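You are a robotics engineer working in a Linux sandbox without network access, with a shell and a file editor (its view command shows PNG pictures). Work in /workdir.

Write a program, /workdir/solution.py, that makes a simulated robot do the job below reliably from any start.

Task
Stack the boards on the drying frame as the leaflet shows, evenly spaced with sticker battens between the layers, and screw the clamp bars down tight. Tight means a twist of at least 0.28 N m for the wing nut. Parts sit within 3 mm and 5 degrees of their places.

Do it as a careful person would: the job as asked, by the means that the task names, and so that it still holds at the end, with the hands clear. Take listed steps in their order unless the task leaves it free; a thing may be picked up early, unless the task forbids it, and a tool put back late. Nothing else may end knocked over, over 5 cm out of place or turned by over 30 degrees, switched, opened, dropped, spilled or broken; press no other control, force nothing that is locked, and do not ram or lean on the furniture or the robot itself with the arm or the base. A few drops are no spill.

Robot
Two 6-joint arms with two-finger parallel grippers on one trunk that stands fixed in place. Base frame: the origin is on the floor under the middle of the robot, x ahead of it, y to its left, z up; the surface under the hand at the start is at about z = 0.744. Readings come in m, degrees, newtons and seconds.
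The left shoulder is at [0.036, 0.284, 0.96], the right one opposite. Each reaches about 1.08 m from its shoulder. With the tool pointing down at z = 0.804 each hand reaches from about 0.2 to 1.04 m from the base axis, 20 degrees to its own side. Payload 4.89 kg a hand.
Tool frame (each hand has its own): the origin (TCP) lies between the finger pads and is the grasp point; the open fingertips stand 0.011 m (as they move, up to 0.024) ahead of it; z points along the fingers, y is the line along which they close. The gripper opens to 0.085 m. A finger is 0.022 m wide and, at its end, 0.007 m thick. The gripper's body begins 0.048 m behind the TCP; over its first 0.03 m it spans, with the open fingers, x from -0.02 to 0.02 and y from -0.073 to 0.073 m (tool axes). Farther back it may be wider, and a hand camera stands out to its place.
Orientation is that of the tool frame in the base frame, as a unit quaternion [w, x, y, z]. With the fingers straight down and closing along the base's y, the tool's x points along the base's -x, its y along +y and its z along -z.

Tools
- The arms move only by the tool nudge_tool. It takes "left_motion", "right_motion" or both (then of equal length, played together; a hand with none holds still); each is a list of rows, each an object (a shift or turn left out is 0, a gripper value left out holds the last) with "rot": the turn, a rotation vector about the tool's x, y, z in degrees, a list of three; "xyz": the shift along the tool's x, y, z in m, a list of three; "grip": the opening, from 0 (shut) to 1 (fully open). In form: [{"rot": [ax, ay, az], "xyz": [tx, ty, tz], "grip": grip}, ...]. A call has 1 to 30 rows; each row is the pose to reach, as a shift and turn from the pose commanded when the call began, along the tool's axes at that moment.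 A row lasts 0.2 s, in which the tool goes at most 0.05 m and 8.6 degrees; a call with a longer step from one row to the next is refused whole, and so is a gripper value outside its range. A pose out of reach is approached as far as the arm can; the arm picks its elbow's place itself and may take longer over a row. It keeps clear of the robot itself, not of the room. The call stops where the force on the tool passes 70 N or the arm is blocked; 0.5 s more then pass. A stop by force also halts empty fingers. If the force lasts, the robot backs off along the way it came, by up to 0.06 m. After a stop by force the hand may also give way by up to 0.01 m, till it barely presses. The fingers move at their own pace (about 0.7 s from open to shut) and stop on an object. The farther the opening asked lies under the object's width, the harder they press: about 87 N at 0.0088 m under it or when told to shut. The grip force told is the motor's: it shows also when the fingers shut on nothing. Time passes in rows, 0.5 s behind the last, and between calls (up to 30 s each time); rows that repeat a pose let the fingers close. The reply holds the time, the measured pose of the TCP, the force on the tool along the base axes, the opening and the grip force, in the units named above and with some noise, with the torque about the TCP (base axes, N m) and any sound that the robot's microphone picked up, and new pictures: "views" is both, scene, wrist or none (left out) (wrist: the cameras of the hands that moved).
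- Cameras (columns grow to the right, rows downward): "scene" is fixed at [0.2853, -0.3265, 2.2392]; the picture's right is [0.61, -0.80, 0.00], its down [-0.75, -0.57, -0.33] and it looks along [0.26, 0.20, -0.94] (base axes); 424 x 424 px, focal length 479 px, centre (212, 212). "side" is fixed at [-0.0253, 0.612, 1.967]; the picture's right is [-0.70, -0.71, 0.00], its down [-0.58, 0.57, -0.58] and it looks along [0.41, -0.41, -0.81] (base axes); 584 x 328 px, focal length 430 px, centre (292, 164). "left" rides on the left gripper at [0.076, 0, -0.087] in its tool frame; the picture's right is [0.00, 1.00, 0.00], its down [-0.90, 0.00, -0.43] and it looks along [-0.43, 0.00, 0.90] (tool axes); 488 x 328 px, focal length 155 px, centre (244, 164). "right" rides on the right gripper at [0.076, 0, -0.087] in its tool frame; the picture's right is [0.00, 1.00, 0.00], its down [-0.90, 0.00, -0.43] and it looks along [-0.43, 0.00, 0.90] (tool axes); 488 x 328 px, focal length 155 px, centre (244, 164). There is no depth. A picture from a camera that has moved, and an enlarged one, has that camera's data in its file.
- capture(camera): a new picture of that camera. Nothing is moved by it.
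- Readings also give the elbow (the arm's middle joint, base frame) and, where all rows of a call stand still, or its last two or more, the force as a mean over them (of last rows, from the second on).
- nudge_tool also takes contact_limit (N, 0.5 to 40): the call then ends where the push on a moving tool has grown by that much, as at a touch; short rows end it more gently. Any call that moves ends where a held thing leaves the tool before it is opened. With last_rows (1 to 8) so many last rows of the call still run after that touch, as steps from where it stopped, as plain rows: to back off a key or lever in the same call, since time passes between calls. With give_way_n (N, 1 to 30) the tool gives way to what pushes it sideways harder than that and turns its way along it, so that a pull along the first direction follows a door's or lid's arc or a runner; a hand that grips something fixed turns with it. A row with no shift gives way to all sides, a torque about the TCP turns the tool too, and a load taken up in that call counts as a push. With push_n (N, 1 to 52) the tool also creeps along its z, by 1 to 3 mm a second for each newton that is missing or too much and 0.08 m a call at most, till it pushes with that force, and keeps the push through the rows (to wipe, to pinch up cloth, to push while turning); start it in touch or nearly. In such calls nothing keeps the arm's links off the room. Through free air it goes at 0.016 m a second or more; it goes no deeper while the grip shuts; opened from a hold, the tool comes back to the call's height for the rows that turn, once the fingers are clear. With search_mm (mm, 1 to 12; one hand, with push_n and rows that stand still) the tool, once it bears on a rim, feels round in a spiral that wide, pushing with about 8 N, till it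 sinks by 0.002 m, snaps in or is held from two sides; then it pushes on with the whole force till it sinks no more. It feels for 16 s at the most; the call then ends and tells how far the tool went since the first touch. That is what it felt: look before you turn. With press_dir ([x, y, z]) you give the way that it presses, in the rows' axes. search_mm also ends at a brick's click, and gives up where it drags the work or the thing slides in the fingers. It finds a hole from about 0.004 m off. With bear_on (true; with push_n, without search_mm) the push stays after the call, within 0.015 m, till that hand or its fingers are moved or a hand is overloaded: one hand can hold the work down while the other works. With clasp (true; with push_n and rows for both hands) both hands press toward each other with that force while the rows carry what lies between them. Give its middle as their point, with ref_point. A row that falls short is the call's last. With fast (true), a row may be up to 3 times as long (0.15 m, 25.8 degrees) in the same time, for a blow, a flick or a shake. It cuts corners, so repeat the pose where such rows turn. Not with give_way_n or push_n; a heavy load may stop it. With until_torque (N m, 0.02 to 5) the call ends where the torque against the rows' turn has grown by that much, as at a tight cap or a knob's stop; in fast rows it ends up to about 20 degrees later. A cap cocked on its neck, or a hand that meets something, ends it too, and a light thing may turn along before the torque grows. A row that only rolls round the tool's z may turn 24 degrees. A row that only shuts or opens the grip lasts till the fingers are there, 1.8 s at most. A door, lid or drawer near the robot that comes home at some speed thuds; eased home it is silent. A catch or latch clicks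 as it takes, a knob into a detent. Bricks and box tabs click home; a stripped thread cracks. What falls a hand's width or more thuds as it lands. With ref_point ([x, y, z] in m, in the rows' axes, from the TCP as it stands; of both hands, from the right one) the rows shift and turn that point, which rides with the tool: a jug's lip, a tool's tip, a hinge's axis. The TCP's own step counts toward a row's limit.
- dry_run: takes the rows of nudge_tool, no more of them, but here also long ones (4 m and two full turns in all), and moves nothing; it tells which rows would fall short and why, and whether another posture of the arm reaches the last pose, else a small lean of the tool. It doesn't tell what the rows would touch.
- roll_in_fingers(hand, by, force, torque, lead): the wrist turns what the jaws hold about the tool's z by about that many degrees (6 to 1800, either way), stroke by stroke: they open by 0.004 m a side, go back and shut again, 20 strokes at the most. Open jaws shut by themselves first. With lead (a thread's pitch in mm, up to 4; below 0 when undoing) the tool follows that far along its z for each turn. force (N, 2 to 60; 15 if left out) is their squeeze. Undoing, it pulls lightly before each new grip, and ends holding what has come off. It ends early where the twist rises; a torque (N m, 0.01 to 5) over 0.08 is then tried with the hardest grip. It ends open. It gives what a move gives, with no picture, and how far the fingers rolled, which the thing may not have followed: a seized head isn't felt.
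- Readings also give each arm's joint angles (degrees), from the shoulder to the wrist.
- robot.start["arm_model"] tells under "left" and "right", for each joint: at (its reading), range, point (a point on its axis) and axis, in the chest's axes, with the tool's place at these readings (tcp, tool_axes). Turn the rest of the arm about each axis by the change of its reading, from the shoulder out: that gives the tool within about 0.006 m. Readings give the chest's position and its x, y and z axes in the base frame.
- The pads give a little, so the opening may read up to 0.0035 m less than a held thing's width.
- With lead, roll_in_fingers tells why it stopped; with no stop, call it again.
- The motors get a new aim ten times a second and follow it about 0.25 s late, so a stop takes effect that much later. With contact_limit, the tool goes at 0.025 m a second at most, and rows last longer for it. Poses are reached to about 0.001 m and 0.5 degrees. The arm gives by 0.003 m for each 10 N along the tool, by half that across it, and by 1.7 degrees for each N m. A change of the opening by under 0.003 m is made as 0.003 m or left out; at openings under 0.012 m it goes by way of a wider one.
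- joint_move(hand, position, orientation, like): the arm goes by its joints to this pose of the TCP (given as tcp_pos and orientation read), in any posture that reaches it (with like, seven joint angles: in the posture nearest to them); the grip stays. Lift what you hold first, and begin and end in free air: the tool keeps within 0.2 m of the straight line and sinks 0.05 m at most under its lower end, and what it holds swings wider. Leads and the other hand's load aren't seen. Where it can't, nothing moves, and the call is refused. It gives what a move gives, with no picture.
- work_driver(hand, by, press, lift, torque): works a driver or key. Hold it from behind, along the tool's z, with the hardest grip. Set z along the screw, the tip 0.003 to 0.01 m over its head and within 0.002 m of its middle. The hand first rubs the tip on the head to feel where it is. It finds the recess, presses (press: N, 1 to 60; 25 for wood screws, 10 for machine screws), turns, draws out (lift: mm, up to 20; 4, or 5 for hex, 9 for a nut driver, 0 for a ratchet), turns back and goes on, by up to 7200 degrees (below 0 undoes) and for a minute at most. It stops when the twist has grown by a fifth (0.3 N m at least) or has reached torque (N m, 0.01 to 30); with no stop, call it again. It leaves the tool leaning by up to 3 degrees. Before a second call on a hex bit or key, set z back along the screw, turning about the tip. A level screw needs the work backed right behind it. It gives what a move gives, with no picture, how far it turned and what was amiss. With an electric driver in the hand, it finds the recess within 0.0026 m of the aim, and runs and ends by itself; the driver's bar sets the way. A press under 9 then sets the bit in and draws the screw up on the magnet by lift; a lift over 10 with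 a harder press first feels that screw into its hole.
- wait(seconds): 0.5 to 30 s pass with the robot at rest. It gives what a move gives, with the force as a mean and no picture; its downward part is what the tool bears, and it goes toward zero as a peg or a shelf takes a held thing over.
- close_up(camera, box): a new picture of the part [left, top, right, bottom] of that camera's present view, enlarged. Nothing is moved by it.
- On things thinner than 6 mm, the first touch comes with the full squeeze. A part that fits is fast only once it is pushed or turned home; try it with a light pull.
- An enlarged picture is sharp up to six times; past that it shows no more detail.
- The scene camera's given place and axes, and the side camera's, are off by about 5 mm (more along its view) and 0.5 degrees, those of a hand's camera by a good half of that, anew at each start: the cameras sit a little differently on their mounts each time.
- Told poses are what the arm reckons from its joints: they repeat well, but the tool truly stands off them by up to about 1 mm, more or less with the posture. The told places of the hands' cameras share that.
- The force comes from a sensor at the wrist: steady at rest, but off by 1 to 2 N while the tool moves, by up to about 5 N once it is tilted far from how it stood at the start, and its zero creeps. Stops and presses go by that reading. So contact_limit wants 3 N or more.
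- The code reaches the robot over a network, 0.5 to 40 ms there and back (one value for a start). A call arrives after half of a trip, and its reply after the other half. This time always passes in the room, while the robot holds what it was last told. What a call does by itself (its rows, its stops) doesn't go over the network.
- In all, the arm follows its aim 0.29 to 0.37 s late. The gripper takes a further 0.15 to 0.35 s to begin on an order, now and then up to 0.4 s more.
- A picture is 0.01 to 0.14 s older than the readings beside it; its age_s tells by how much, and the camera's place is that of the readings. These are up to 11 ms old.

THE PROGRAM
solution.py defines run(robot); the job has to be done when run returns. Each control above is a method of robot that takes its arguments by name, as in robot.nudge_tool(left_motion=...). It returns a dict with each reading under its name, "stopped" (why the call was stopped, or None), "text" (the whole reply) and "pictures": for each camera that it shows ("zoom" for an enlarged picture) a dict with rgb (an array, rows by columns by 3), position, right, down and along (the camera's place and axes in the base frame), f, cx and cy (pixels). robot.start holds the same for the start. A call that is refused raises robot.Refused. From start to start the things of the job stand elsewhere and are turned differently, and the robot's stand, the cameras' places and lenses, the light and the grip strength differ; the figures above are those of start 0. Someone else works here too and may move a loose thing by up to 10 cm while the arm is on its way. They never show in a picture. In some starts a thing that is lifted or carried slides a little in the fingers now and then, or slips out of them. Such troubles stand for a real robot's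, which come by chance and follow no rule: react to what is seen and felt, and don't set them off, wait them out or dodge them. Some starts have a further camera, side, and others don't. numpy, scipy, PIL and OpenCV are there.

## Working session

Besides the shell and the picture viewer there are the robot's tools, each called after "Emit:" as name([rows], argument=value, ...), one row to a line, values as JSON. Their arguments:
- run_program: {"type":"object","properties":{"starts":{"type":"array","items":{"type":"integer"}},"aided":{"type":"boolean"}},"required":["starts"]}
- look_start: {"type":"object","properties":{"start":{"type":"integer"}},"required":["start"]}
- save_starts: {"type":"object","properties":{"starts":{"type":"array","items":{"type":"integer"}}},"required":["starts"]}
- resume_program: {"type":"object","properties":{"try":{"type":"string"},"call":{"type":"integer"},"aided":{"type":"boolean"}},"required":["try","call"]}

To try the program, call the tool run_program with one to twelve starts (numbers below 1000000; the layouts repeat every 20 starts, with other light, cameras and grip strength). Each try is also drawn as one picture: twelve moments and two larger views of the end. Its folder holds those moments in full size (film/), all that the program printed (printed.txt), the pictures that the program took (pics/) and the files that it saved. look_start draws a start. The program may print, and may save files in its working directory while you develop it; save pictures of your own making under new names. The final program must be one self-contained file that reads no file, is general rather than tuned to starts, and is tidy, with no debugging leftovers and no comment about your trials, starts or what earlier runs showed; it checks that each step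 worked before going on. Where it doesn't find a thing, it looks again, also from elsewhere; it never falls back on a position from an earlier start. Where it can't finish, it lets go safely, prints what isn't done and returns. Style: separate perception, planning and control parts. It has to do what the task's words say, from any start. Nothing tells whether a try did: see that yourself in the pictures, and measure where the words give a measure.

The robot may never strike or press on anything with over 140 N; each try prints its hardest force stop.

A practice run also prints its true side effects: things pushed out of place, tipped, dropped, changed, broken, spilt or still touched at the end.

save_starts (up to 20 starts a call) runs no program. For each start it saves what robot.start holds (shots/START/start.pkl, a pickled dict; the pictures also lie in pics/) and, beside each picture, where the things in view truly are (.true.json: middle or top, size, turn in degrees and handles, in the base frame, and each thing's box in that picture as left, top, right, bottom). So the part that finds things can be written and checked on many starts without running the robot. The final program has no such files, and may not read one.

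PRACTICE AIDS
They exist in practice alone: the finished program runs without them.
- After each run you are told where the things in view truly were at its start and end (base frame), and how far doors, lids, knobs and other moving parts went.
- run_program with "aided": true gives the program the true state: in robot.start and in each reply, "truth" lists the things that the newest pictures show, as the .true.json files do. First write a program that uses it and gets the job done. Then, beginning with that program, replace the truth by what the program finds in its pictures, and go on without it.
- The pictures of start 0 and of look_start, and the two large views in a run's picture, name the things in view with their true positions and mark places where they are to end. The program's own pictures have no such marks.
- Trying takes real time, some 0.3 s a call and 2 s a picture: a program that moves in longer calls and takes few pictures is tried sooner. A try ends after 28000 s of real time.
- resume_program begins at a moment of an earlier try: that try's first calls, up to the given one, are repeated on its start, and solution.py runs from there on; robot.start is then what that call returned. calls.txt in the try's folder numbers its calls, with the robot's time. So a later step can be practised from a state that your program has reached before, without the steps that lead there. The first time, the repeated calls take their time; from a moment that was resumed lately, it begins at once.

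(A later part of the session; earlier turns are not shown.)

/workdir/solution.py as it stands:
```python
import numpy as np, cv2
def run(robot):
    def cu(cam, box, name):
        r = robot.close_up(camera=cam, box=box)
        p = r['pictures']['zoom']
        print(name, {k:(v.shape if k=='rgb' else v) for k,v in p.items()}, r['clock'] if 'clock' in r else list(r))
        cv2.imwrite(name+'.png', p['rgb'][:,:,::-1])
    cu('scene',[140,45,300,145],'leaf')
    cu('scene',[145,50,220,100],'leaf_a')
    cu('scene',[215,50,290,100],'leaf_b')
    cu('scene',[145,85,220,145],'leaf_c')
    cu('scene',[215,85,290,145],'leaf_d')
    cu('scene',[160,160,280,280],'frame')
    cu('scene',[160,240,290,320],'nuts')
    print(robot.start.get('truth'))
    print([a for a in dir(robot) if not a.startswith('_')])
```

```bash
cd /workdir; ls -R runs/002_start2; cat runs/002_start2/printed.txt | cut -c1-400 | head; cat runs/002_start2/calls.txt; cd runs/002_start2; python3 -c "
import cv2,numpy as np
a=[cv2.imread(f'leaf_{k}.png') for k in 'abcd']
print([x.shape for x in a])
a=[cv2.resize(x,(848,int(848*x.shape[0]/x.shape[1])),interpolation=cv2.INTER_CUBIC) for x in a]
cv2.imwrite('/workdir/tmp/leaf.png',np.vstack([np.hstack(a[:2]),np.hstack(a[2:])]))
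"
```

```text
runs/002_start2:
calls.txt
film
film.png
frame.png
leaf.png
leaf_a.png
leaf_b.png
leaf_c.png
leaf_d.png
nuts.png
pics
printed.txt
solution.py

runs/002_start2/film:
00_0s.png
01_0s.png
02_0s.png
03_0s.png
04_0s.png
05_0s.png
06_0s.png
07_0s.png
08_0s.png
09_0s.png
10_0s.png
11_0s.png

runs/002_start2/pics:
000_left.json
000_left.png
000_right.json
000_right.png
000_scene.json
000_scene.png
000_side.json
000_side.png
001_zoom.json
001_zoom.png
002_zoom.json
002_zoom.png
003_zoom.json
003_zoom.png
004_zoom.json
004_zoom.png
005_zoom.json
005_zoom.png
006_zoom.json
006_zoom.png
007_zoom.json
007_zoom.png
leaf {'position': array([0.2408, 0.012 , 2.2717]), 'right': array([ 0.0105, -0.9999,  0.    ]), 'down': array([-0.9549, -0.0101, -0.2966]), 'along': array([ 0.2966,  0.0031, -0.955 ]), 'f': 1352.8, 'cx': 190.8, 'cy': 522.0, 'age_s': 0.015, 'rgb': (424, 424, 3)} ['stopped', 'text', '2.65 times; it has an f, cx and cy of its own', 'truth', 'pictures']
leaf_a {'position': array([0.2408, 0.012 , 2.2717]), 'right': array([ 0.0105, -0.9999,  0.    ]), 'down': array([-0.9549, -0.0101, -0.2966]), 'along': array([ 0.2966,  0.0031, -0.955 ]), 'f': 2885.9, 'cx': 378.8, 'cy': 986.5, 'age_s': 0.045, 'rgb': (424, 424, 3)} ['stopped', 'text', '5.65 times; it has an f, cx and cy of its own', 'truth', 'pictures']
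leaf_b {'position': array([0.2408, 0.012 , 2.2717]), 'right': array([ 0.0105, -0.9999,  0.    ]), 'down': array([-0.9549, -0.0101, -0.2966]), 'along': array([ 0.2966,  0.0031, -0.955 ]), 'f': 2885.9, 'cx': -17.0, 'cy': 986.5, 'age_s': 0.041, 'rgb': (424, 424, 3)} ['stopped', 'text', '5.65 times; it has an f, cx and cy of its own', 'truth', 'pictures']
leaf_c {'position': array([0.2408, 0.012 , 2.2717]), 'right': array([ 0.0105, -0.9999,  0.    ]), 'down': array([-0.9549, -0.0101, -0.2966]), 'along': array([ 0.2966,  0.0031, -0.955 ]), 'f': 2885.9, 'cx': 378.8, 'cy': 760.4, 'age_s': 0.018, 'rgb': (424, 424, 3)} ['stopped', 'text', '5.65 times; it has an f, cx and cy of its own', 'truth', 'pictures']
leaf_d {'position': array([0.2408, 0.012 , 2.2717]), 'right': array([ 0.0105, -0.9999,  0.    ]), 'down': array([-0.9549, -0.0101, -0.2966]), 'along': array([ 0.2966,  0.0031, -0.955 ]), 'f': 2885.9, 'cx': -17.0, 'cy': 760.4, 'age_s': 0.015, 'rgb': (424, 424, 3)} ['stopped', 'text', '5.65 times; it has an f, cx and cy of its own', 'truth', 'pictures']
frame {'position': array([0.2408, 0.012 , 2.2717]), 'right': array([ 0.0105, -0.9999,  0.    ]), 'down': array([-0.9549, -0.0101, -0.2966]), 'along': array([ 0.2966,  0.0031, -0.955 ]), 'f': 1803.7, 'cx': 183.7, 'cy': 183.7, 'age_s': 0.045, 'rgb': (424, 424, 3)} ['stopped', 'text', '3.53 times; it has an f, cx and cy of its own', 'truth', 'pictures']
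nuts {'position': array([0.2408, 0.012 , 2.2717]), 'right': array([ 0.0105, -0.9999,  0.    ]), 'down': array([-0.9549, -0.0101, -0.2966]), 'along': array([ 0.2966,  0.0031, -0.955 ]), 'f': 1664.9, 'cx': 169.6, 'cy': -9.8, 'age_s': 0.032, 'rgb': (424, 424, 3)} ['stopped', 'text', '3.26 times; it has an f, cx and cy of its own', 'truth', 'pictures']
[{'name': 'drying frame', 'centre': [0.667, -0.024, 0.819], 'size': [0.3, 0.25, 0.16], 'yaw': -91.0, 'tilt': 0, 'foot_top_z': [0.74, 0.899]}, {'name': 'dark board', 'centre': [0.476, 0.349, 0.749], 'size': [0.3, 0.042, 0.018], 'yaw': -95.0, 'tilt': 0, 'foot_top_z': [0.74, 0.758]}, {'name': 'dark board', 'centre': [0.779, 0.31, 0.749], 'size': [0.3, 0.042, 0.018], 'yaw': -91.0, 'tilt': 0, 'foot_top
['Refused', 'start']
1 0.0 s close_up
2 0.1 s close_up
3 0.1 s close_up
4 0.1 s close_up
5 0.1 s close_up
6 0.2 s close_up
7 0.2 s close_up
[(424, 424, 3), (424, 424, 3), (424, 424, 3), (424, 424, 3)]
```

View /workdir/tmp/leaf.png

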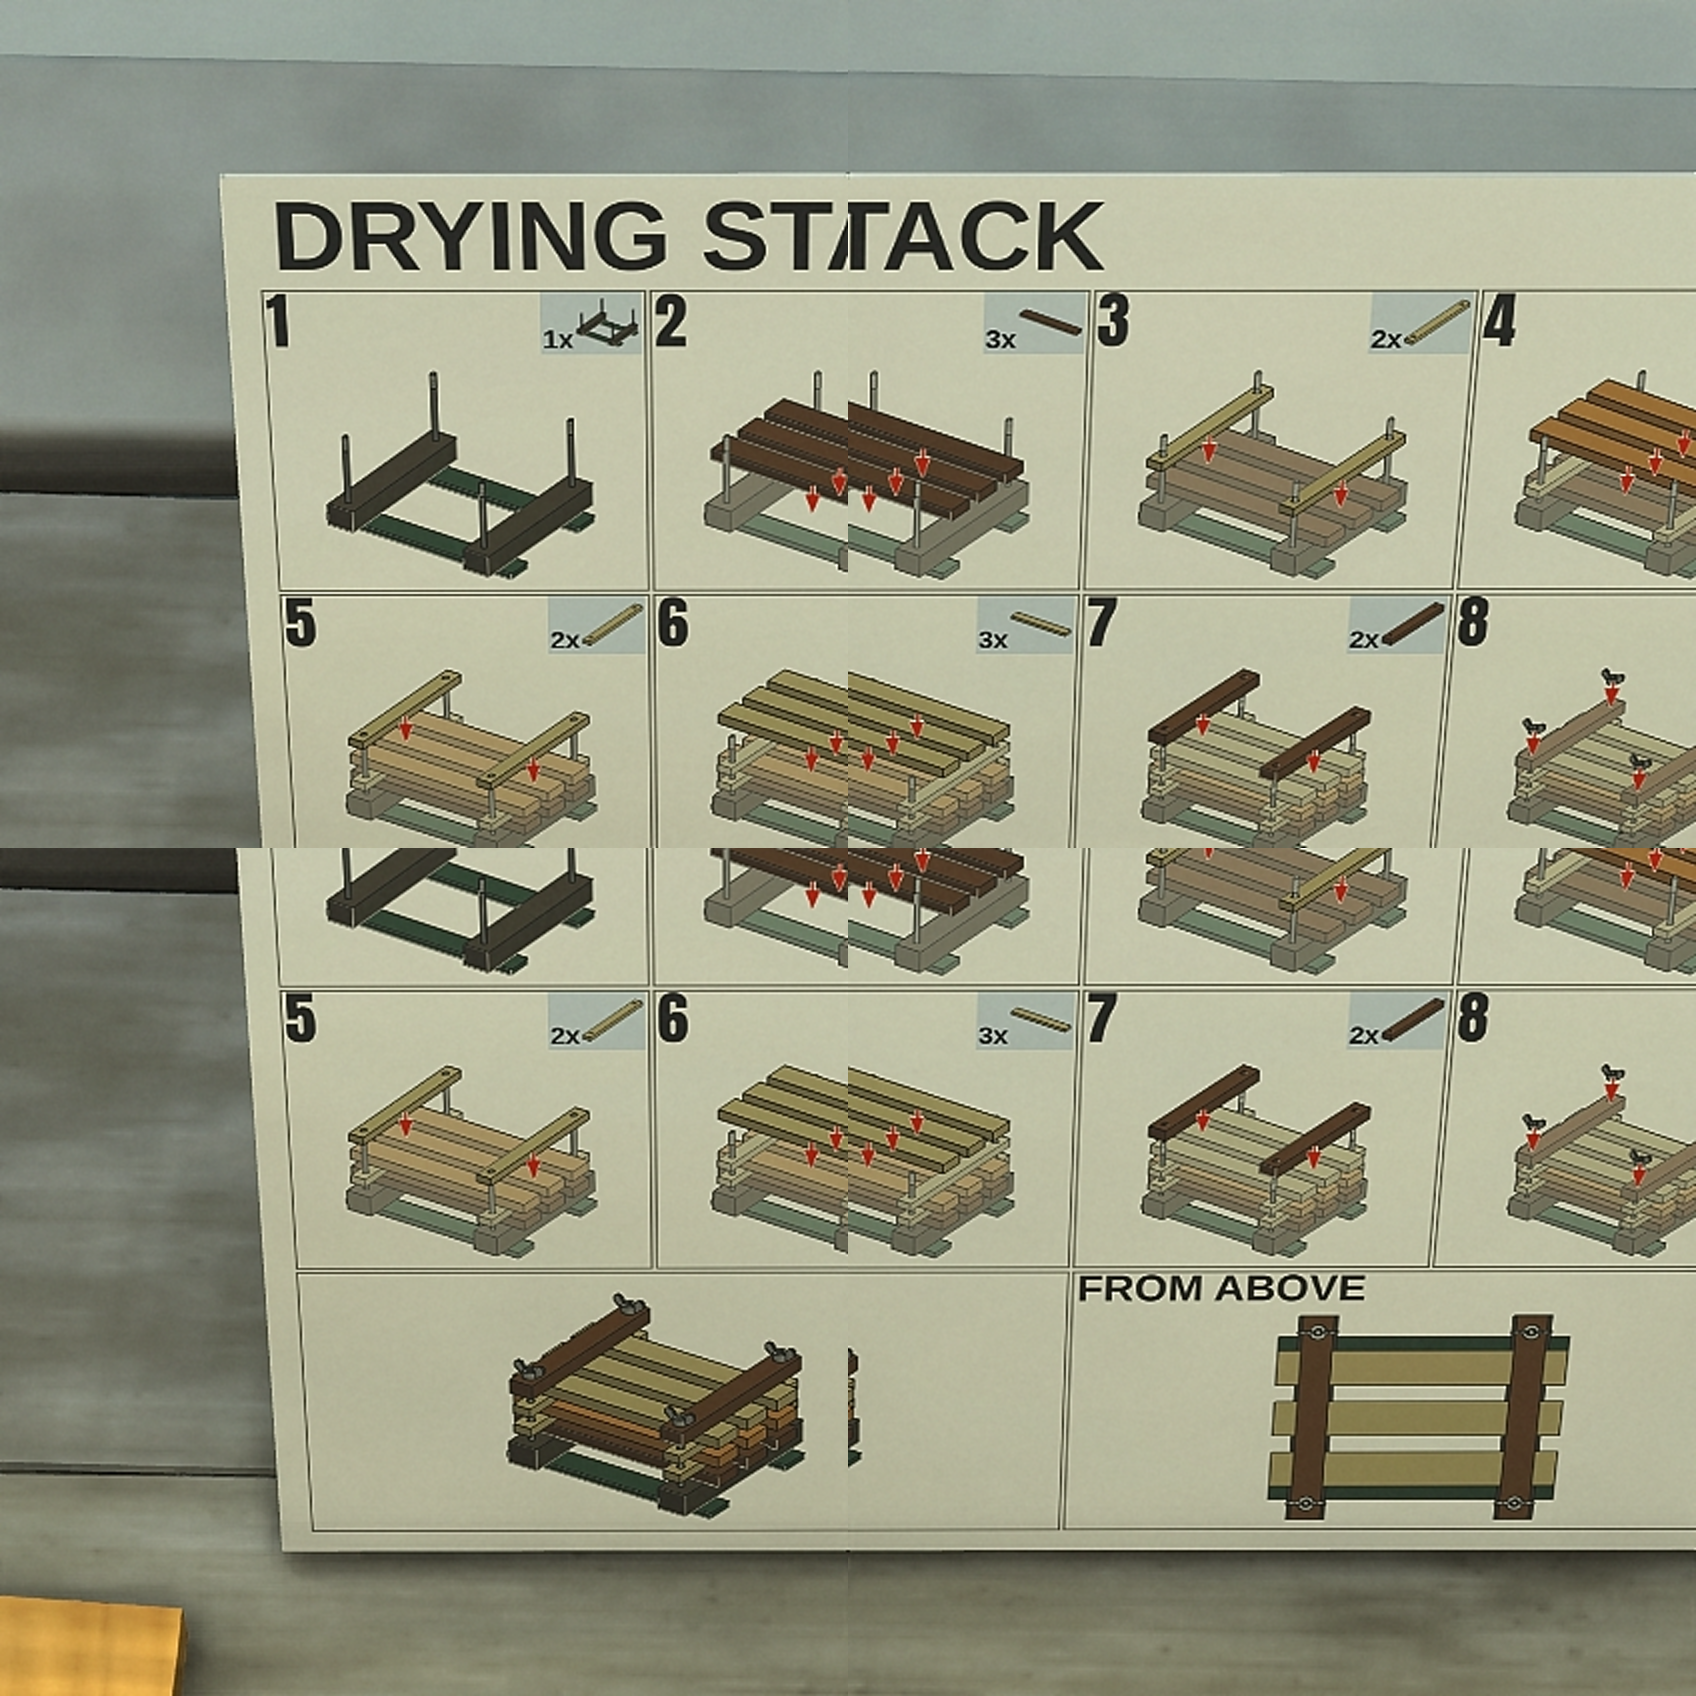

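View /workdir/runs/002_start2/film.png

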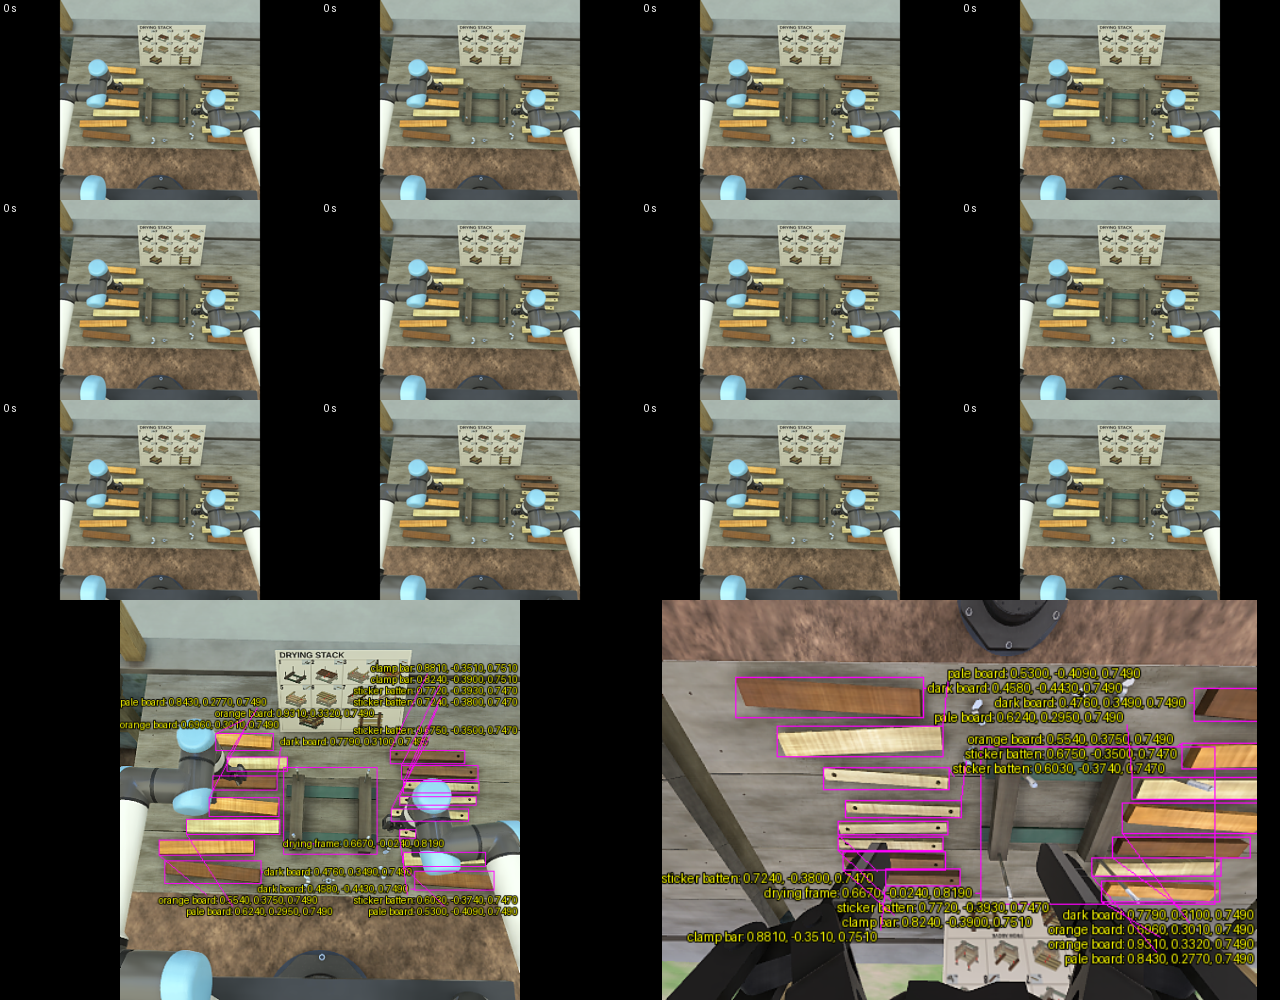

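```bash
cd /workdir/runs/002_start2; python3 -c "
import cv2,numpy as np
a=[cv2.imread(f'{k}.png') for k in ['frame','nuts']]
a=[cv2.resize(x,(848,848),interpolation=cv2.INTER_CUBIC) for x in a]
cv2.imwrite('/workdir/tmp/a.png',np.hstack(a))
"
cd /workdir; python3 - <<'E'
import json,glob
for s in range(20):
    names={}
    for f in glob.glob(f'/workdir/shots/{s}/pics/*.true.json'):
        for t in json.load(open(f))['things']:
            names[(t['name'],tuple(t['centre']))]=t
    print('---',s, len(names), set((t['name'],tuple(t['size'])) for t in names.values()) if s<3 else '')
    L=sorted(names.values(), key=lambda t:(t['centre'][1]>0,t['centre'][0]))
    print(' | '.join(f"{t['name'][:3]} {t['centre'][0]:.2f},{t['centre'][1]:.2f},{t['yaw']:.0f}" for t in L))
    if s==0: ref=set((t['name'],tuple(t['size'])) for t in names.values())
    if set((t['name'],tuple(t['size'])) for t in names.values())!=ref: print('DIFF',set((t['name'],tuple(t['size'])) for t in names.values())-ref)
E
```

```text
--- 0 16 {('drying frame', (0.3, 0.25, 0.16)), ('sticker batten', (0.25, 0.024, 0.014)), ('orange board', (0.3, 0.042, 0.018)), ('dark board', (0.3, 0.042, 0.018)), ('pale board', (0.3, 0.042, 0.018)), ('clamp bar', (0.25, 0.032, 0.022))}
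dar 0.50,-0.38,-81 | pal 0.56,-0.39,-81 | sti 0.63,-0.38,-86 | dry 0.65,-0.04,-84 | sti 0.68,-0.37,-80 | sti 0.73,-0.36,-80 | sti 0.78,-0.34,-81 | cla 0.84,-0.37,-82 | cla 0.91,-0.38,-80 | dar 0.39,0.26,-79 | ora 0.46,0.28,-79 | pal 0.54,0.31,-82 | ora 0.61,0.31,-82 | dar 0.67,0.35,-80 | pal 0.76,0.35,-78 | ora 0.88,0.27,-93
--- 1 16 {('drying frame', (0.3, 0.25, 0.16)), ('sticker batten', (0.25, 0.024, 0.014)), ('orange board', (0.3, 0.042, 0.018)), ('dark board', (0.3, 0.042, 0.018)), ('pale board', (0.3, 0.042, 0.018)), ('clamp bar', (0.25, 0.032, 0.022))}
dar 0.35,-0.26,-82 | pal 0.42,-0.22,-85 | sti 0.48,-0.20,-85 | sti 0.53,-0.17,-81 | sti 0.58,-0.18,-88 | sti 0.64,-0.17,-83 | cla 0.69,-0.12,95 | cla 0.76,-0.14,-77 | dar 0.25,0.47,-88 | ora 0.33,0.47,-83 | pal 0.39,0.51,95 | ora 0.46,0.49,-83 | dry 0.48,0.15,-84 | dar 0.54,0.51,-83 | pal 0.62,0.51,-81 | ora 0.70,0.56,-79
--- 2 16 {('drying frame', (0.3, 0.25, 0.16)), ('sticker batten', (0.25, 0.024, 0.014)), ('orange board', (0.3, 0.042, 0.018)), ('dark board', (0.3, 0.042, 0.018)), ('pale board', (0.3, 0.042, 0.018)), ('clamp bar', (0.25, 0.032, 0.022))}
dar 0.46,-0.44,-93 | pal 0.53,-0.41,-87 | sti 0.60,-0.37,86 | dry 0.67,-0.02,-91 | sti 0.68,-0.35,-92 | sti 0.72,-0.38,-89 | sti 0.77,-0.39,-92 | cla 0.82,-0.39,-92 | cla 0.88,-0.35,-91 | dar 0.48,0.35,-95 | ora 0.55,0.38,92 | pal 0.62,0.29,-90 | ora 0.70,0.30,-95 | dar 0.78,0.31,-91 | pal 0.84,0.28,-89 | ora 0.93,0.33,-93
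--- 3 16 
dar 0.45,-0.39,-85 | pal 0.52,-0.38,-86 | sti 0.57,-0.31,-81 | sti 0.65,-0.30,-82 | sti 0.69,-0.31,-84 | sti 0.74,-0.28,-83 | cla 0.81,-0.32,-84 | cla 0.85,-0.21,98 | dar 0.35,0.39,101 | ora 0.44,0.32,-86 | pal 0.52,0.39,-79 | ora 0.60,0.35,-86 | dry 0.65,0.02,-83 | dar 0.67,0.42,-83 | pal 0.76,0.35,-80 | ora 0.83,0.42,-85
--- 4 16 
dar 0.39,-0.36,-100 | pal 0.48,-0.32,-103 | sti 0.54,-0.33,-104 | sti 0.59,-0.38,-104 | sti 0.64,-0.35,-101 | sti 0.69,-0.37,-103 | dry 0.69,-0.03,-105 | cla 0.74,-0.42,-110 | cla 0.88,-0.43,-91 | dar 0.53,0.34,-102 | ora 0.62,0.34,-108 | pal 0.69,0.31,-102 | ora 0.76,0.28,-110 | dar 0.85,0.29,-102 | pal 0.91,0.26,-102 | ora 0.95,0.12,-104
--- 5 16 
dar 0.48,-0.44,-72 | pal 0.57,-0.39,-76 | dry 0.63,-0.02,-79 | sti 0.65,-0.41,-77 | sti 0.69,-0.36,-79 | sti 0.73,-0.34,-77 | sti 0.78,-0.33,-77 | cla 0.83,-0.32,-79 | cla 0.87,-0.22,103 | dar 0.33,0.28,-79 | ora 0.41,0.28,-77 | pal 0.46,0.32,-78 | ora 0.56,0.33,-74 | dar 0.64,0.32,-76 | pal 0.70,0.33,-78 | ora 0.76,0.39,-82
--- 6 16 
dar 0.28,-0.43,89 | pal 0.35,-0.41,-92 | sti 0.42,-0.38,-95 | sti 0.47,-0.44,-94 | dry 0.49,-0.08,-94 | sti 0.53,-0.40,-91 | sti 0.57,-0.40,-91 | cla 0.64,-0.41,-95 | cla 0.70,-0.40,-91 | dar 0.28,0.27,-96 | ora 0.36,0.31,-89 | pal 0.44,0.31,-92 | ora 0.50,0.28,-91 | dar 0.56,0.32,89 | pal 0.64,0.28,-95 | ora 0.73,0.28,-97
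--- 7 16 
dar 0.36,-0.36,-98 | pal 0.44,-0.37,-101 | sti 0.50,-0.35,-103 | sti 0.55,-0.40,-103 | sti 0.60,-0.40,-96 | dry 0.66,-0.07,-90 | sti 0.67,-0.42,-99 | cla 0.73,-0.40,-98 | cla 0.78,-0.43,-100 | dar 0.48,0.33,-107 | ora 0.55,0.30,-100 | pal 0.62,0.29,-100 | ora 0.69,0.30,-100 | dar 0.77,0.27,-99 | pal 0.85,0.30,-100 | ora 0.94,0.28,-99
--- 8 16 
dar 0.24,-0.35,-93 | pal 0.32,-0.34,-89 | sti 0.39,-0.31,-92 | sti 0.46,-0.32,-89 | sti 0.51,-0.31,-93 | dry 0.52,0.00,-98 | sti 0.55,-0.34,-95 | cla 0.62,-0.33,-94 | cla 0.74,-0.31,-78 | dar 0.31,0.36,-93 | ora 0.39,0.36,-92 | pal 0.45,0.37,-93 | ora 0.52,0.39,-94 | dar 0.61,0.34,-91 | pal 0.68,0.34,-92 | ora 0.76,0.31,-95
--- 9 16 
dar 0.26,-0.35,-92 | pal 0.36,-0.34,-94 | sti 0.42,-0.38,-91 | sti 0.49,-0.30,-93 | sti 0.53,-0.34,-94 | dry 0.54,-0.00,-92 | sti 0.57,-0.39,-94 | cla 0.65,-0.34,-98 | cla 0.70,-0.35,-94 | dar 0.32,0.35,-93 | ora 0.40,0.33,-93 | pal 0.47,0.34,-93 | ora 0.54,0.38,-98 | dar 0.62,0.34,-92 | pal 0.69,0.33,-94 | ora 0.74,0.25,-94
--- 10 16 
dar 0.34,-0.21,-96 | pal 0.40,-0.26,-101 | sti 0.48,-0.26,81 | sti 0.53,-0.24,-98 | sti 0.58,-0.30,-102 | sti 0.63,-0.29,-101 | cla 0.69,-0.28,-100 | cla 0.76,-0.28,77 | dar 0.47,0.45,-102 | ora 0.54,0.41,-98 | dry 0.59,0.07,-101 | pal 0.61,0.41,-101 | ora 0.68,0.39,-101 | dar 0.76,0.40,-103 | pal 0.81,0.27,-104 | ora 0.90,0.33,-102
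--- 11 16 
dar 0.31,-0.40,-94 | pal 0.38,-0.36,-91 | sti 0.45,-0.34,-94 | sti 0.49,-0.36,-95 | dry 0.54,-0.02,-95 | sti 0.56,-0.33,-97 | sti 0.62,-0.34,-94 | cla 0.68,-0.35,92 | cla 0.78,-0.40,-98 | dar 0.36,0.35,-91 | ora 0.45,0.33,-94 | pal 0.51,0.32,-95 | ora 0.59,0.30,-94 | dar 0.66,0.38,-94 | pal 0.72,0.31,-96 | ora 0.80,0.29,-92
--- 12 16 
dar 0.40,-0.34,-92 | pal 0.49,-0.35,-97 | sti 0.56,-0.31,-96 | sti 0.60,-0.31,-98 | sti 0.66,-0.32,-96 | dry 0.67,-0.01,-99 | sti 0.72,-0.33,-96 | cla 0.77,-0.36,-101 | cla 0.86,-0.29,-95 | dar 0.52,0.43,-97 | ora 0.57,0.36,-97 | pal 0.64,0.34,-99 | ora 0.72,0.31,-92 | dar 0.80,0.30,-98 | pal 0.87,0.31,-97 | ora 0.94,0.36,-96
--- 13 16 
dar 0.33,-0.37,-98 | pal 0.41,-0.33,-96 | sti 0.48,-0.32,-91 | sti 0.54,-0.36,-92 | dry 0.55,-0.01,-92 | sti 0.58,-0.34,-92 | sti 0.64,-0.33,-88 | cla 0.71,-0.22,-92 | cla 0.76,-0.34,-91 | dar 0.35,0.34,-87 | ora 0.44,0.34,-96 | pal 0.51,0.36,-90 | ora 0.58,0.32,87 | dar 0.66,0.35,-90 | pal 0.73,0.31,-95 | ora 0.83,0.30,-88
--- 14 16 
dar 0.37,-0.29,-96 | pal 0.45,-0.33,-90 | sti 0.52,-0.33,-94 | sti 0.57,-0.28,-92 | sti 0.64,-0.30,-93 | sti 0.69,-0.30,-93 | cla 0.73,-0.29,-94 | cla 0.92,-0.29,-112 | dar 0.40,0.34,-95 | ora 0.50,0.49,-94 | pal 0.56,0.36,-93 | dry 0.62,0.03,-86 | ora 0.63,0.39,-93 | dar 0.71,0.38,-88 | pal 0.78,0.37,-93 | ora 0.85,0.37,-95
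--- 15 16 
dar 0.52,-0.48,-81 | pal 0.60,-0.44,-74 | sti 0.65,-0.37,-75 | dry 0.67,-0.06,-80 | sti 0.73,-0.44,-78 | sti 0.76,-0.38,-78 | sti 0.81,-0.38,-74 | cla 0.90,-0.41,103 | cla 0.95,-0.26,-73 | dar 0.35,0.21,-78 | ora 0.43,0.25,-76 | pal 0.49,0.27,-76 | ora 0.58,0.27,-76 | dar 0.65,0.28,-79 | pal 0.75,0.29,-75 | ora 0.80,0.36,-77
--- 16 16 
dar 0.48,-0.33,-84 | pal 0.56,-0.37,-78 | sti 0.63,-0.34,-81 | sti 0.68,-0.32,-80 | sti 0.73,-0.33,-85 | sti 0.78,-0.31,-83 | cla 0.83,-0.27,-86 | cla 1.02,-0.31,92 | dar 0.38,0.32,-78 | ora 0.46,0.32,-83 | pal 0.52,0.39,-82 | ora 0.60,0.36,-81 | dry 0.62,0.02,-83 | dar 0.67,0.39,-77 | pal 0.74,0.38,-82 | ora 0.81,0.38,-78
--- 17 16 
dar 0.25,-0.26,-89 | pal 0.34,-0.29,-87 | sti 0.41,-0.29,-88 | sti 0.46,-0.28,-93 | sti 0.52,-0.30,-91 | sti 0.59,-0.28,-91 | cla 0.64,-0.29,-94 | cla 0.73,-0.34,-98 | dar 0.28,0.40,-91 | ora 0.36,0.40,-91 | pal 0.42,0.37,-95 | dry 0.49,0.04,-91 | ora 0.51,0.36,-91 | dar 0.57,0.40,-94 | pal 0.68,0.37,-91 | ora 0.75,0.42,-89
--- 18 16 
dar 0.54,-0.45,-76 | pal 0.63,-0.46,-76 | dry 0.67,-0.07,-68 | sti 0.69,-0.38,-77 | sti 0.74,-0.39,-77 | sti 0.80,-0.42,-79 | sti 0.83,-0.35,-77 | cla 0.90,-0.35,-72 | cla 0.97,-0.38,-75 | dar 0.39,0.23,-81 | ora 0.46,0.24,-76 | pal 0.54,0.25,-76 | ora 0.59,0.31,-76 | dar 0.67,0.30,-74 | pal 0.75,0.30,-77 | ora 0.82,0.37,-85
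--- 19 16 
dar 0.37,-0.25,-104 | pal 0.45,-0.31,-107 | sti 0.52,-0.33,-99 | sti 0.59,-0.31,-106 | sti 0.63,-0.33,-105 | sti 0.67,-0.34,74 | dry 0.71,-0.02,-105 | cla 0.74,-0.36,-105 | cla 0.79,-0.42,78 | dar 0.57,0.39,-104 | ora 0.65,0.45,-103 | pal 0.70,0.35,-105 | ora 0.80,0.37,-101 | dar 0.86,0.34,-104 | pal 0.92,0.29,-105 | ora 0.98,0.21,-110
```

View /workdir/tmp/a.png

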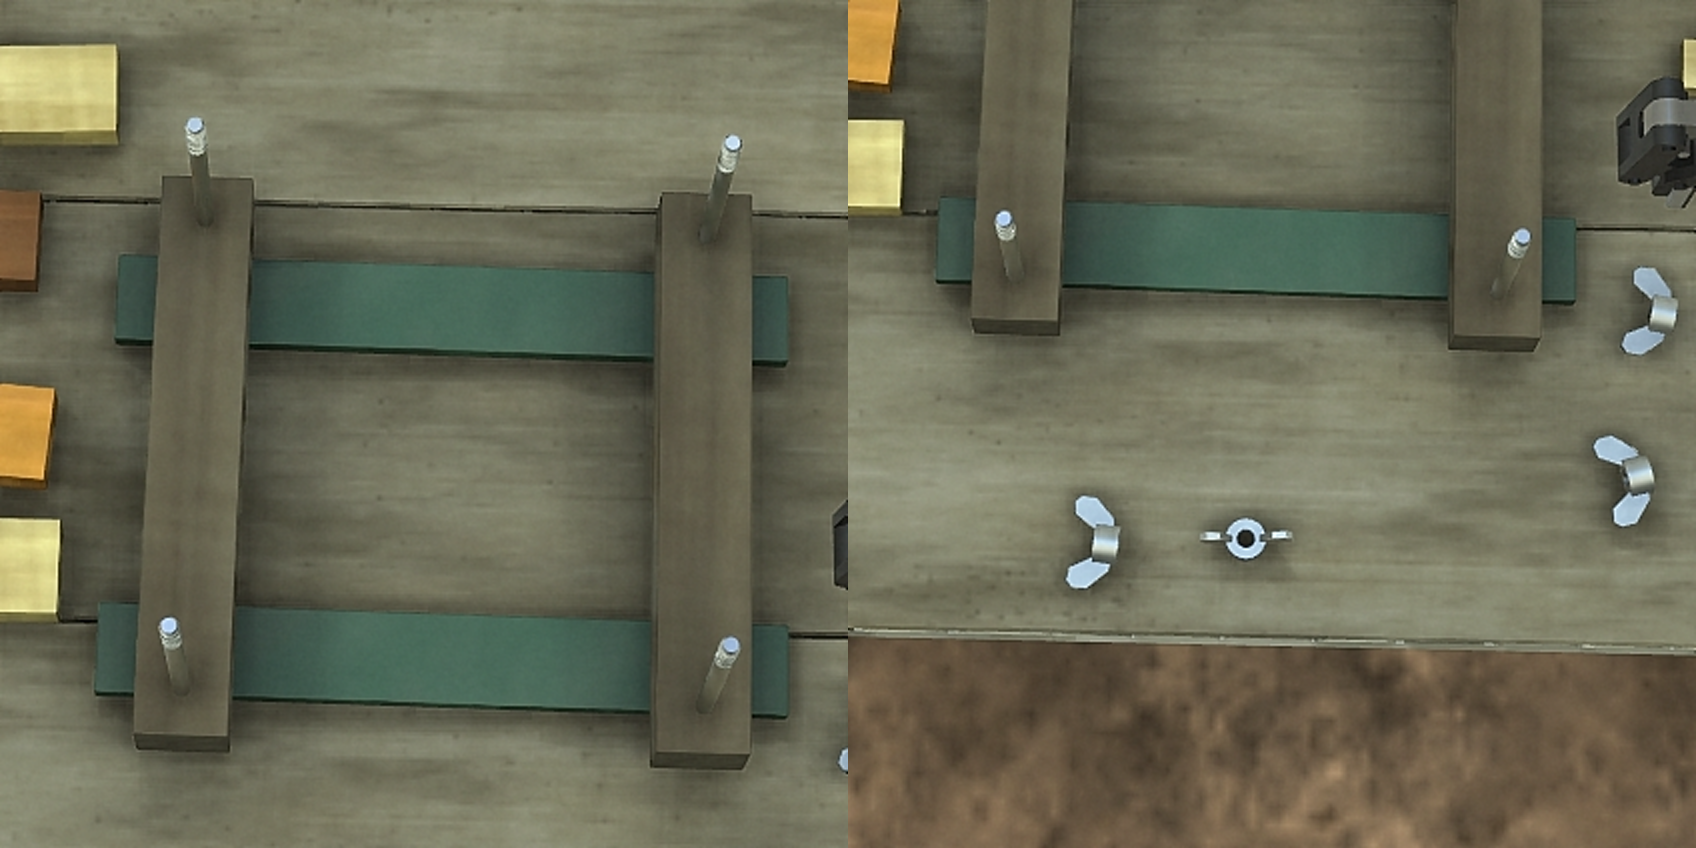

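```bash
mkdir -p /workdir/dev; cd /workdir/dev; cat > base0.py <<'E'
import numpy as np, cv2, pickle, time
from scipy.spatial.transform import Rotation as Rot
np.set_printoptions(precision=4, suppress=True, linewidth=200)
def down(yaw, pitch=0.0):
    """yaw: direction (deg) of tool x in the base; pitch: turn about tool y"""
    c,s=np.cos(np.radians(yaw)),np.sin(np.radians(yaw))
    R=np.array([[c,s,0],[s,-c,0],[0,0,-1.]])
    return R@Rot.from_rotvec([0,np.radians(pitch),0]).as_matrix()
class Rig:
    def __init__(s, robot):
        s.robot=robot; s.st={}; s.upd(robot.start); s.n=0; s.log=[]
    def upd(s,r):
        for k,v in r.items():
            if k not in('pictures',): s.st[k]=v
        return r
    def pos(s,h): return np.array(s.st[h+'_tcp_pos'])
    def R(s,h):
        w,x,y,z=s.st[h+'_orientation']; return Rot.from_quat([x,y,z,w]).as_matrix()
    def show(s,h,tag=''):
        print(tag,'t',s.st.get('clock'),'p',s.pos(h),'F',s.st[h+'_contact_force'],'T',s.st[h+'_wrist_torque'],'gap',s.st[h+'_finger_gap'],'gf',s.st[h+'_gripper_force'],'j',s.st[h+'_joint angles'],'stop',s.st.get('stopped'))
    def nudge(s,h,rows,**k):
        return s.upd(s.robot.nudge_tool(**{h+'_motion':rows},**k))
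    def move(s,h,p=None,R=None,grip=None,step=0.04,astep=8,hold=1,**k):
        for it in range(5):
            p0,R0=s.pos(h),s.R(h)
            if p is None: p=p0
            if R is None: R=R0
            d=R0.T@(np.array(p)-p0); rv=np.degrees(Rot.from_matrix(R0.T@R).as_rotvec())
            n=max(1,int(np.ceil(max(np.linalg.norm(d)/step,np.linalg.norm(rv)/astep))))
            m=min(n,30-hold)
            rows=[{'xyz':list(d*i/n),'rot':list(rv*i/n)} for i in range(1,m+1)]
            if grip is not None: rows[0]['grip']=grip
            rows+= [dict(rows[-1]) for _ in range(hold)]
            r=s.nudge(h,rows,**k)
            if m==n or r['stopped']: return r
    def grip(s,h,g):
        return s.nudge(h,[{'grip':g}])
    def snap(s,cam,box=None,name=None):
        t=time.time()
        if box is None: p=s.robot.capture(camera=cam)['pictures'][cam]
        else: p=s.robot.close_up(camera=cam,box=[int(b) for b in box])['pictures']['zoom']
        p=dict(p); p['cam']=cam; p['name']=name; p['box']=box
        for h in('left','right'): p[h]=(s.pos(h),s.R(h),s.st[h+'_finger_gap'])
        s.log.append(p)
        if name: cv2.imwrite(name+'.png',p['rgb'][:,:,::-1])
        return p
    def zoom(s,cam,pt,z=6,name=None):
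        if cam in('left','right'):
            R=s.R(cam); o=s.pos(cam)+R@[0.076,0,-0.087]
            d=R.T@(np.array(pt)-o); a=d@[-0.4305,0,0.9026]
            u=244+154.7*d[1]/a; v=164+154.7*(d@[-0.9026,0,-0.4305])/a; W,H=488,328
        else:
            c=s.robot.start['pictures'][cam]; d=np.array(pt)-c['position']; a=d@c['along']
            u=c['cx']+c['f']*(d@c['right'])/a; v=c['cy']+c['f']*(d@c['down'])/a; H,W=c['rgb'].shape[:2]
        w,h=W/z/2,H/z/2
        u=np.clip(u,w,W-w); v=np.clip(v,h,H-h)
        return s.snap(cam,[u-w,v-h,u+w,v+h],name)
    def save(s): pickle.dump(s.log,open('log.pkl','wb'))
E
cat > e1.py <<'E'
def run(robot):
    g=Rig(robot); t0=time.time()
    h='right'
    zt=0.7395
    g.move('left',[0.45,0.45,1.15],down(180)); g.show('left')
    r=g.move(h,[0.47,-0.03,0.93],down(180)); g.show(h); print(r['text']); print(time.time()-t0)
    g.snap(h,name='a0'); print(time.time()-t0)
    g.move(h,[0.47,-0.04,0.80],down(180)); g.show(h)
    g.snap(h,name='a1')
    g.zoom(h,[0.455,-0.04,zt+.01],3,'a2')
    g.zoom(h,[0.455,0.02,zt+.01],3,'a3')
    g.zoom(h,[0.56,-0.135,zt+.15],3,'a4')
    for i,gr in enumerate([0.5,0.28,0.0]):
        g.grip(h,gr); g.show(h); g.snap(h,name=f'g{i}')
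    g.zoom('scene',g.pos(h),3,'s0')
    g.zoom('side',g.pos(h),3,'s1')
    print(time.time()-t0)
    g.save()
E
cat base0.py e1.py > ../solution.py
```

```text
(no output)
```

Emit:
run_program(starts=[2])

```text
start 2: the program ran to its end; ended at 11 s after 16 calls; force stops 0; side effects: none; picture: runs/003_start2/film.png
truly, at the start (base frame, m): drying frame middle [0.667, -0.024, 0.819], turned -91.0 degrees; dark board middle [0.476, 0.349, 0.749], turned -95.0 degrees; dark board middle [0.779, 0.31, 0.749], turned -91.0 degrees; dark board middle [0.458, -0.443, 0.749], turned -93.0 degrees; sticker batten middle [0.603, -0.374, 0.747], turned 86.0 degrees; sticker batten middle [0.675, -0.35, 0.747], turned -92.0 degrees; orange board middle [0.554, 0.375, 0.749], turned 92.0 degrees; orange board middle [0.696, 0.301, 0.749], turned -95.0 degrees; orange board middle [0.931, 0.332, 0.749], turned -93.0 degrees; sticker batten middle [0.724, -0.38, 0.747], turned -89.0 degrees; sticker batten middle [0.772, -0.393, 0.747], turned -92.0 degrees; pale board middle [0.624, 0.295, 0.749], turned -90.0 degrees; pale board middle [0.843, 0.277, 0.749], turned -89.0 degrees; pale board middle [0.53, -0.409, 0.749], turned -87.0 degrees; clamp bar middle [0.824, -0.39, 0.751], turned -92.0 degrees; clamp bar middle [0.881, -0.351, 0.751], turned -91.0 degrees
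truly, at the end (base frame, m): drying frame middle [0.667, -0.024, 0.819], turned -91.0 degrees; dark board middle [0.476, 0.349, 0.749], turned -95.0 degrees; dark board middle [0.779, 0.31, 0.749], turned -91.0 degrees; dark board middle [0.458, -0.443, 0.749], turned -93.0 degrees; sticker batten middle [0.603, -0.374, 0.747], turned 86.0 degrees; sticker batten middle [0.675, -0.35, 0.747], turned -92.0 degrees; orange board middle [0.554, 0.375, 0.749], turned 92.0 degrees; orange board middle [0.696, 0.301, 0.749], turned -95.0 degrees; orange board middle [0.931, 0.332, 0.749], turned -93.0 degrees; sticker batten middle [0.724, -0.38, 0.747], turned -89.0 degrees; sticker batten middle [0.772, -0.393, 0.747], turned -92.0 degrees; pale board middle [0.624, 0.295, 0.749], turned -90.0 degrees; pale board middle [0.843, 0.277, 0.749], turned -89.0 degrees; pale board middle [0.53, -0.409, 0.749], turned -87.0 degrees; clamp bar middle [0.824, -0.39, 0.751], turned -92.0 degrees; clamp bar middle [0.881, -0.351, 0.751], turned -91.0 degrees
 t 2.4 p [0.4501 0.45   1.1505] F [-0.1, -0.2, 0.5] T [0.02, -0.02, 0.02] gap 0.0852 gf 0.1 j [-24.4, -17.0, 0.0, 103.2, 86.3, 89.9, -24.4] stop None
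 t 4.4 p [ 0.4695 -0.03    0.9301] F [0.0, -0.6, 0.4] T [0.09, -0.02, 0.0] gap 0.0852 gf 0.1 j [29.9, 15.2, 0.0, 105.2, 120.3, 90.0, 29.9] stop None
clock: 4.4
left_tcp_pos: [0.4505, 0.45, 1.1504]
left_orientation: [0.0, 0.0, 1.0, 0.0]
left_contact_force: [0.7, 0.0, 0.7]
left_wrist_torque: [0.01, 0.08, 0.02]
left_finger_gap: 0.0852
left_gripper_force: 0.0
left_joint angles: [-24.4, -16.9, 0.0, 103.1, 86.3, 90.0, -24.4]
left_elbow: [-0.05, 0.3631, 1.367]
right_tcp_pos: [0.4695, -0.03, 0.9301]
right_orientation: [0.0, 0.0, 1.0, -0.001]
right_contact_force: [0.0, -0.6, 0.4]
right_wrist_torque: [0.09, -0.02, 0.0]
right_finger_gap: 0.0852
right_gripper_force: 0.1
right_joint angles: [29.9, 15.2, 0.0, 105.2, 120.3, 90.0, 29.9]
right_elbow: [0.153, -0.3579, 1.37]
right joints allow a turn about the tool's z of: [140.0, -200.0]
chest position: [0.0001, -0.0, 0.9601]
chest axes: [[1.0, 0.0001, 0.0], [-0.0001, 1.0, 0.0], [0.0, 0.0, 1.0]]
1.8309369087219238
2.1125288009643555
 t 6.1 p [ 0.4706 -0.0398  0.8002] F [-0.8, -0.3, 0.3] T [0.05, -0.13, 0.01] gap 0.0852 gf 0.1 j [28.9, 26.4, 0.0, 113.2, 139.6, 90.0, 28.9] stop None
 t 8.1 p [ 0.4706 -0.0398  0.8003] F [-0.6, -0.2, 0.4] T [0.04, -0.09, 0.03] gap 0.0423 gf 0.2 j [28.9, 26.4, 0.0, 113.2, 139.6, 90.0, 28.9] stop None
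 t 9.4 p [ 0.4706 -0.0398  0.8003] F [-0.4, -0.1, 0.2] T [0.01, -0.07, 0.01] gap 0.0237 gf 0.0 j [28.9, 26.4, 0.0, 113.2, 139.6, 90.0, 28.9] stop None
 t 10.6 p [ 0.4706 -0.0398  0.8003] F [-0.4, -0.3, 0.1] T [0.04, -0.06, 0.02] gap 0.0 gf 72.4 j [28.9, 26.4, 0.0, 113.2, 139.6, 90.0, 28.9] stop None
6.600308656692505
```

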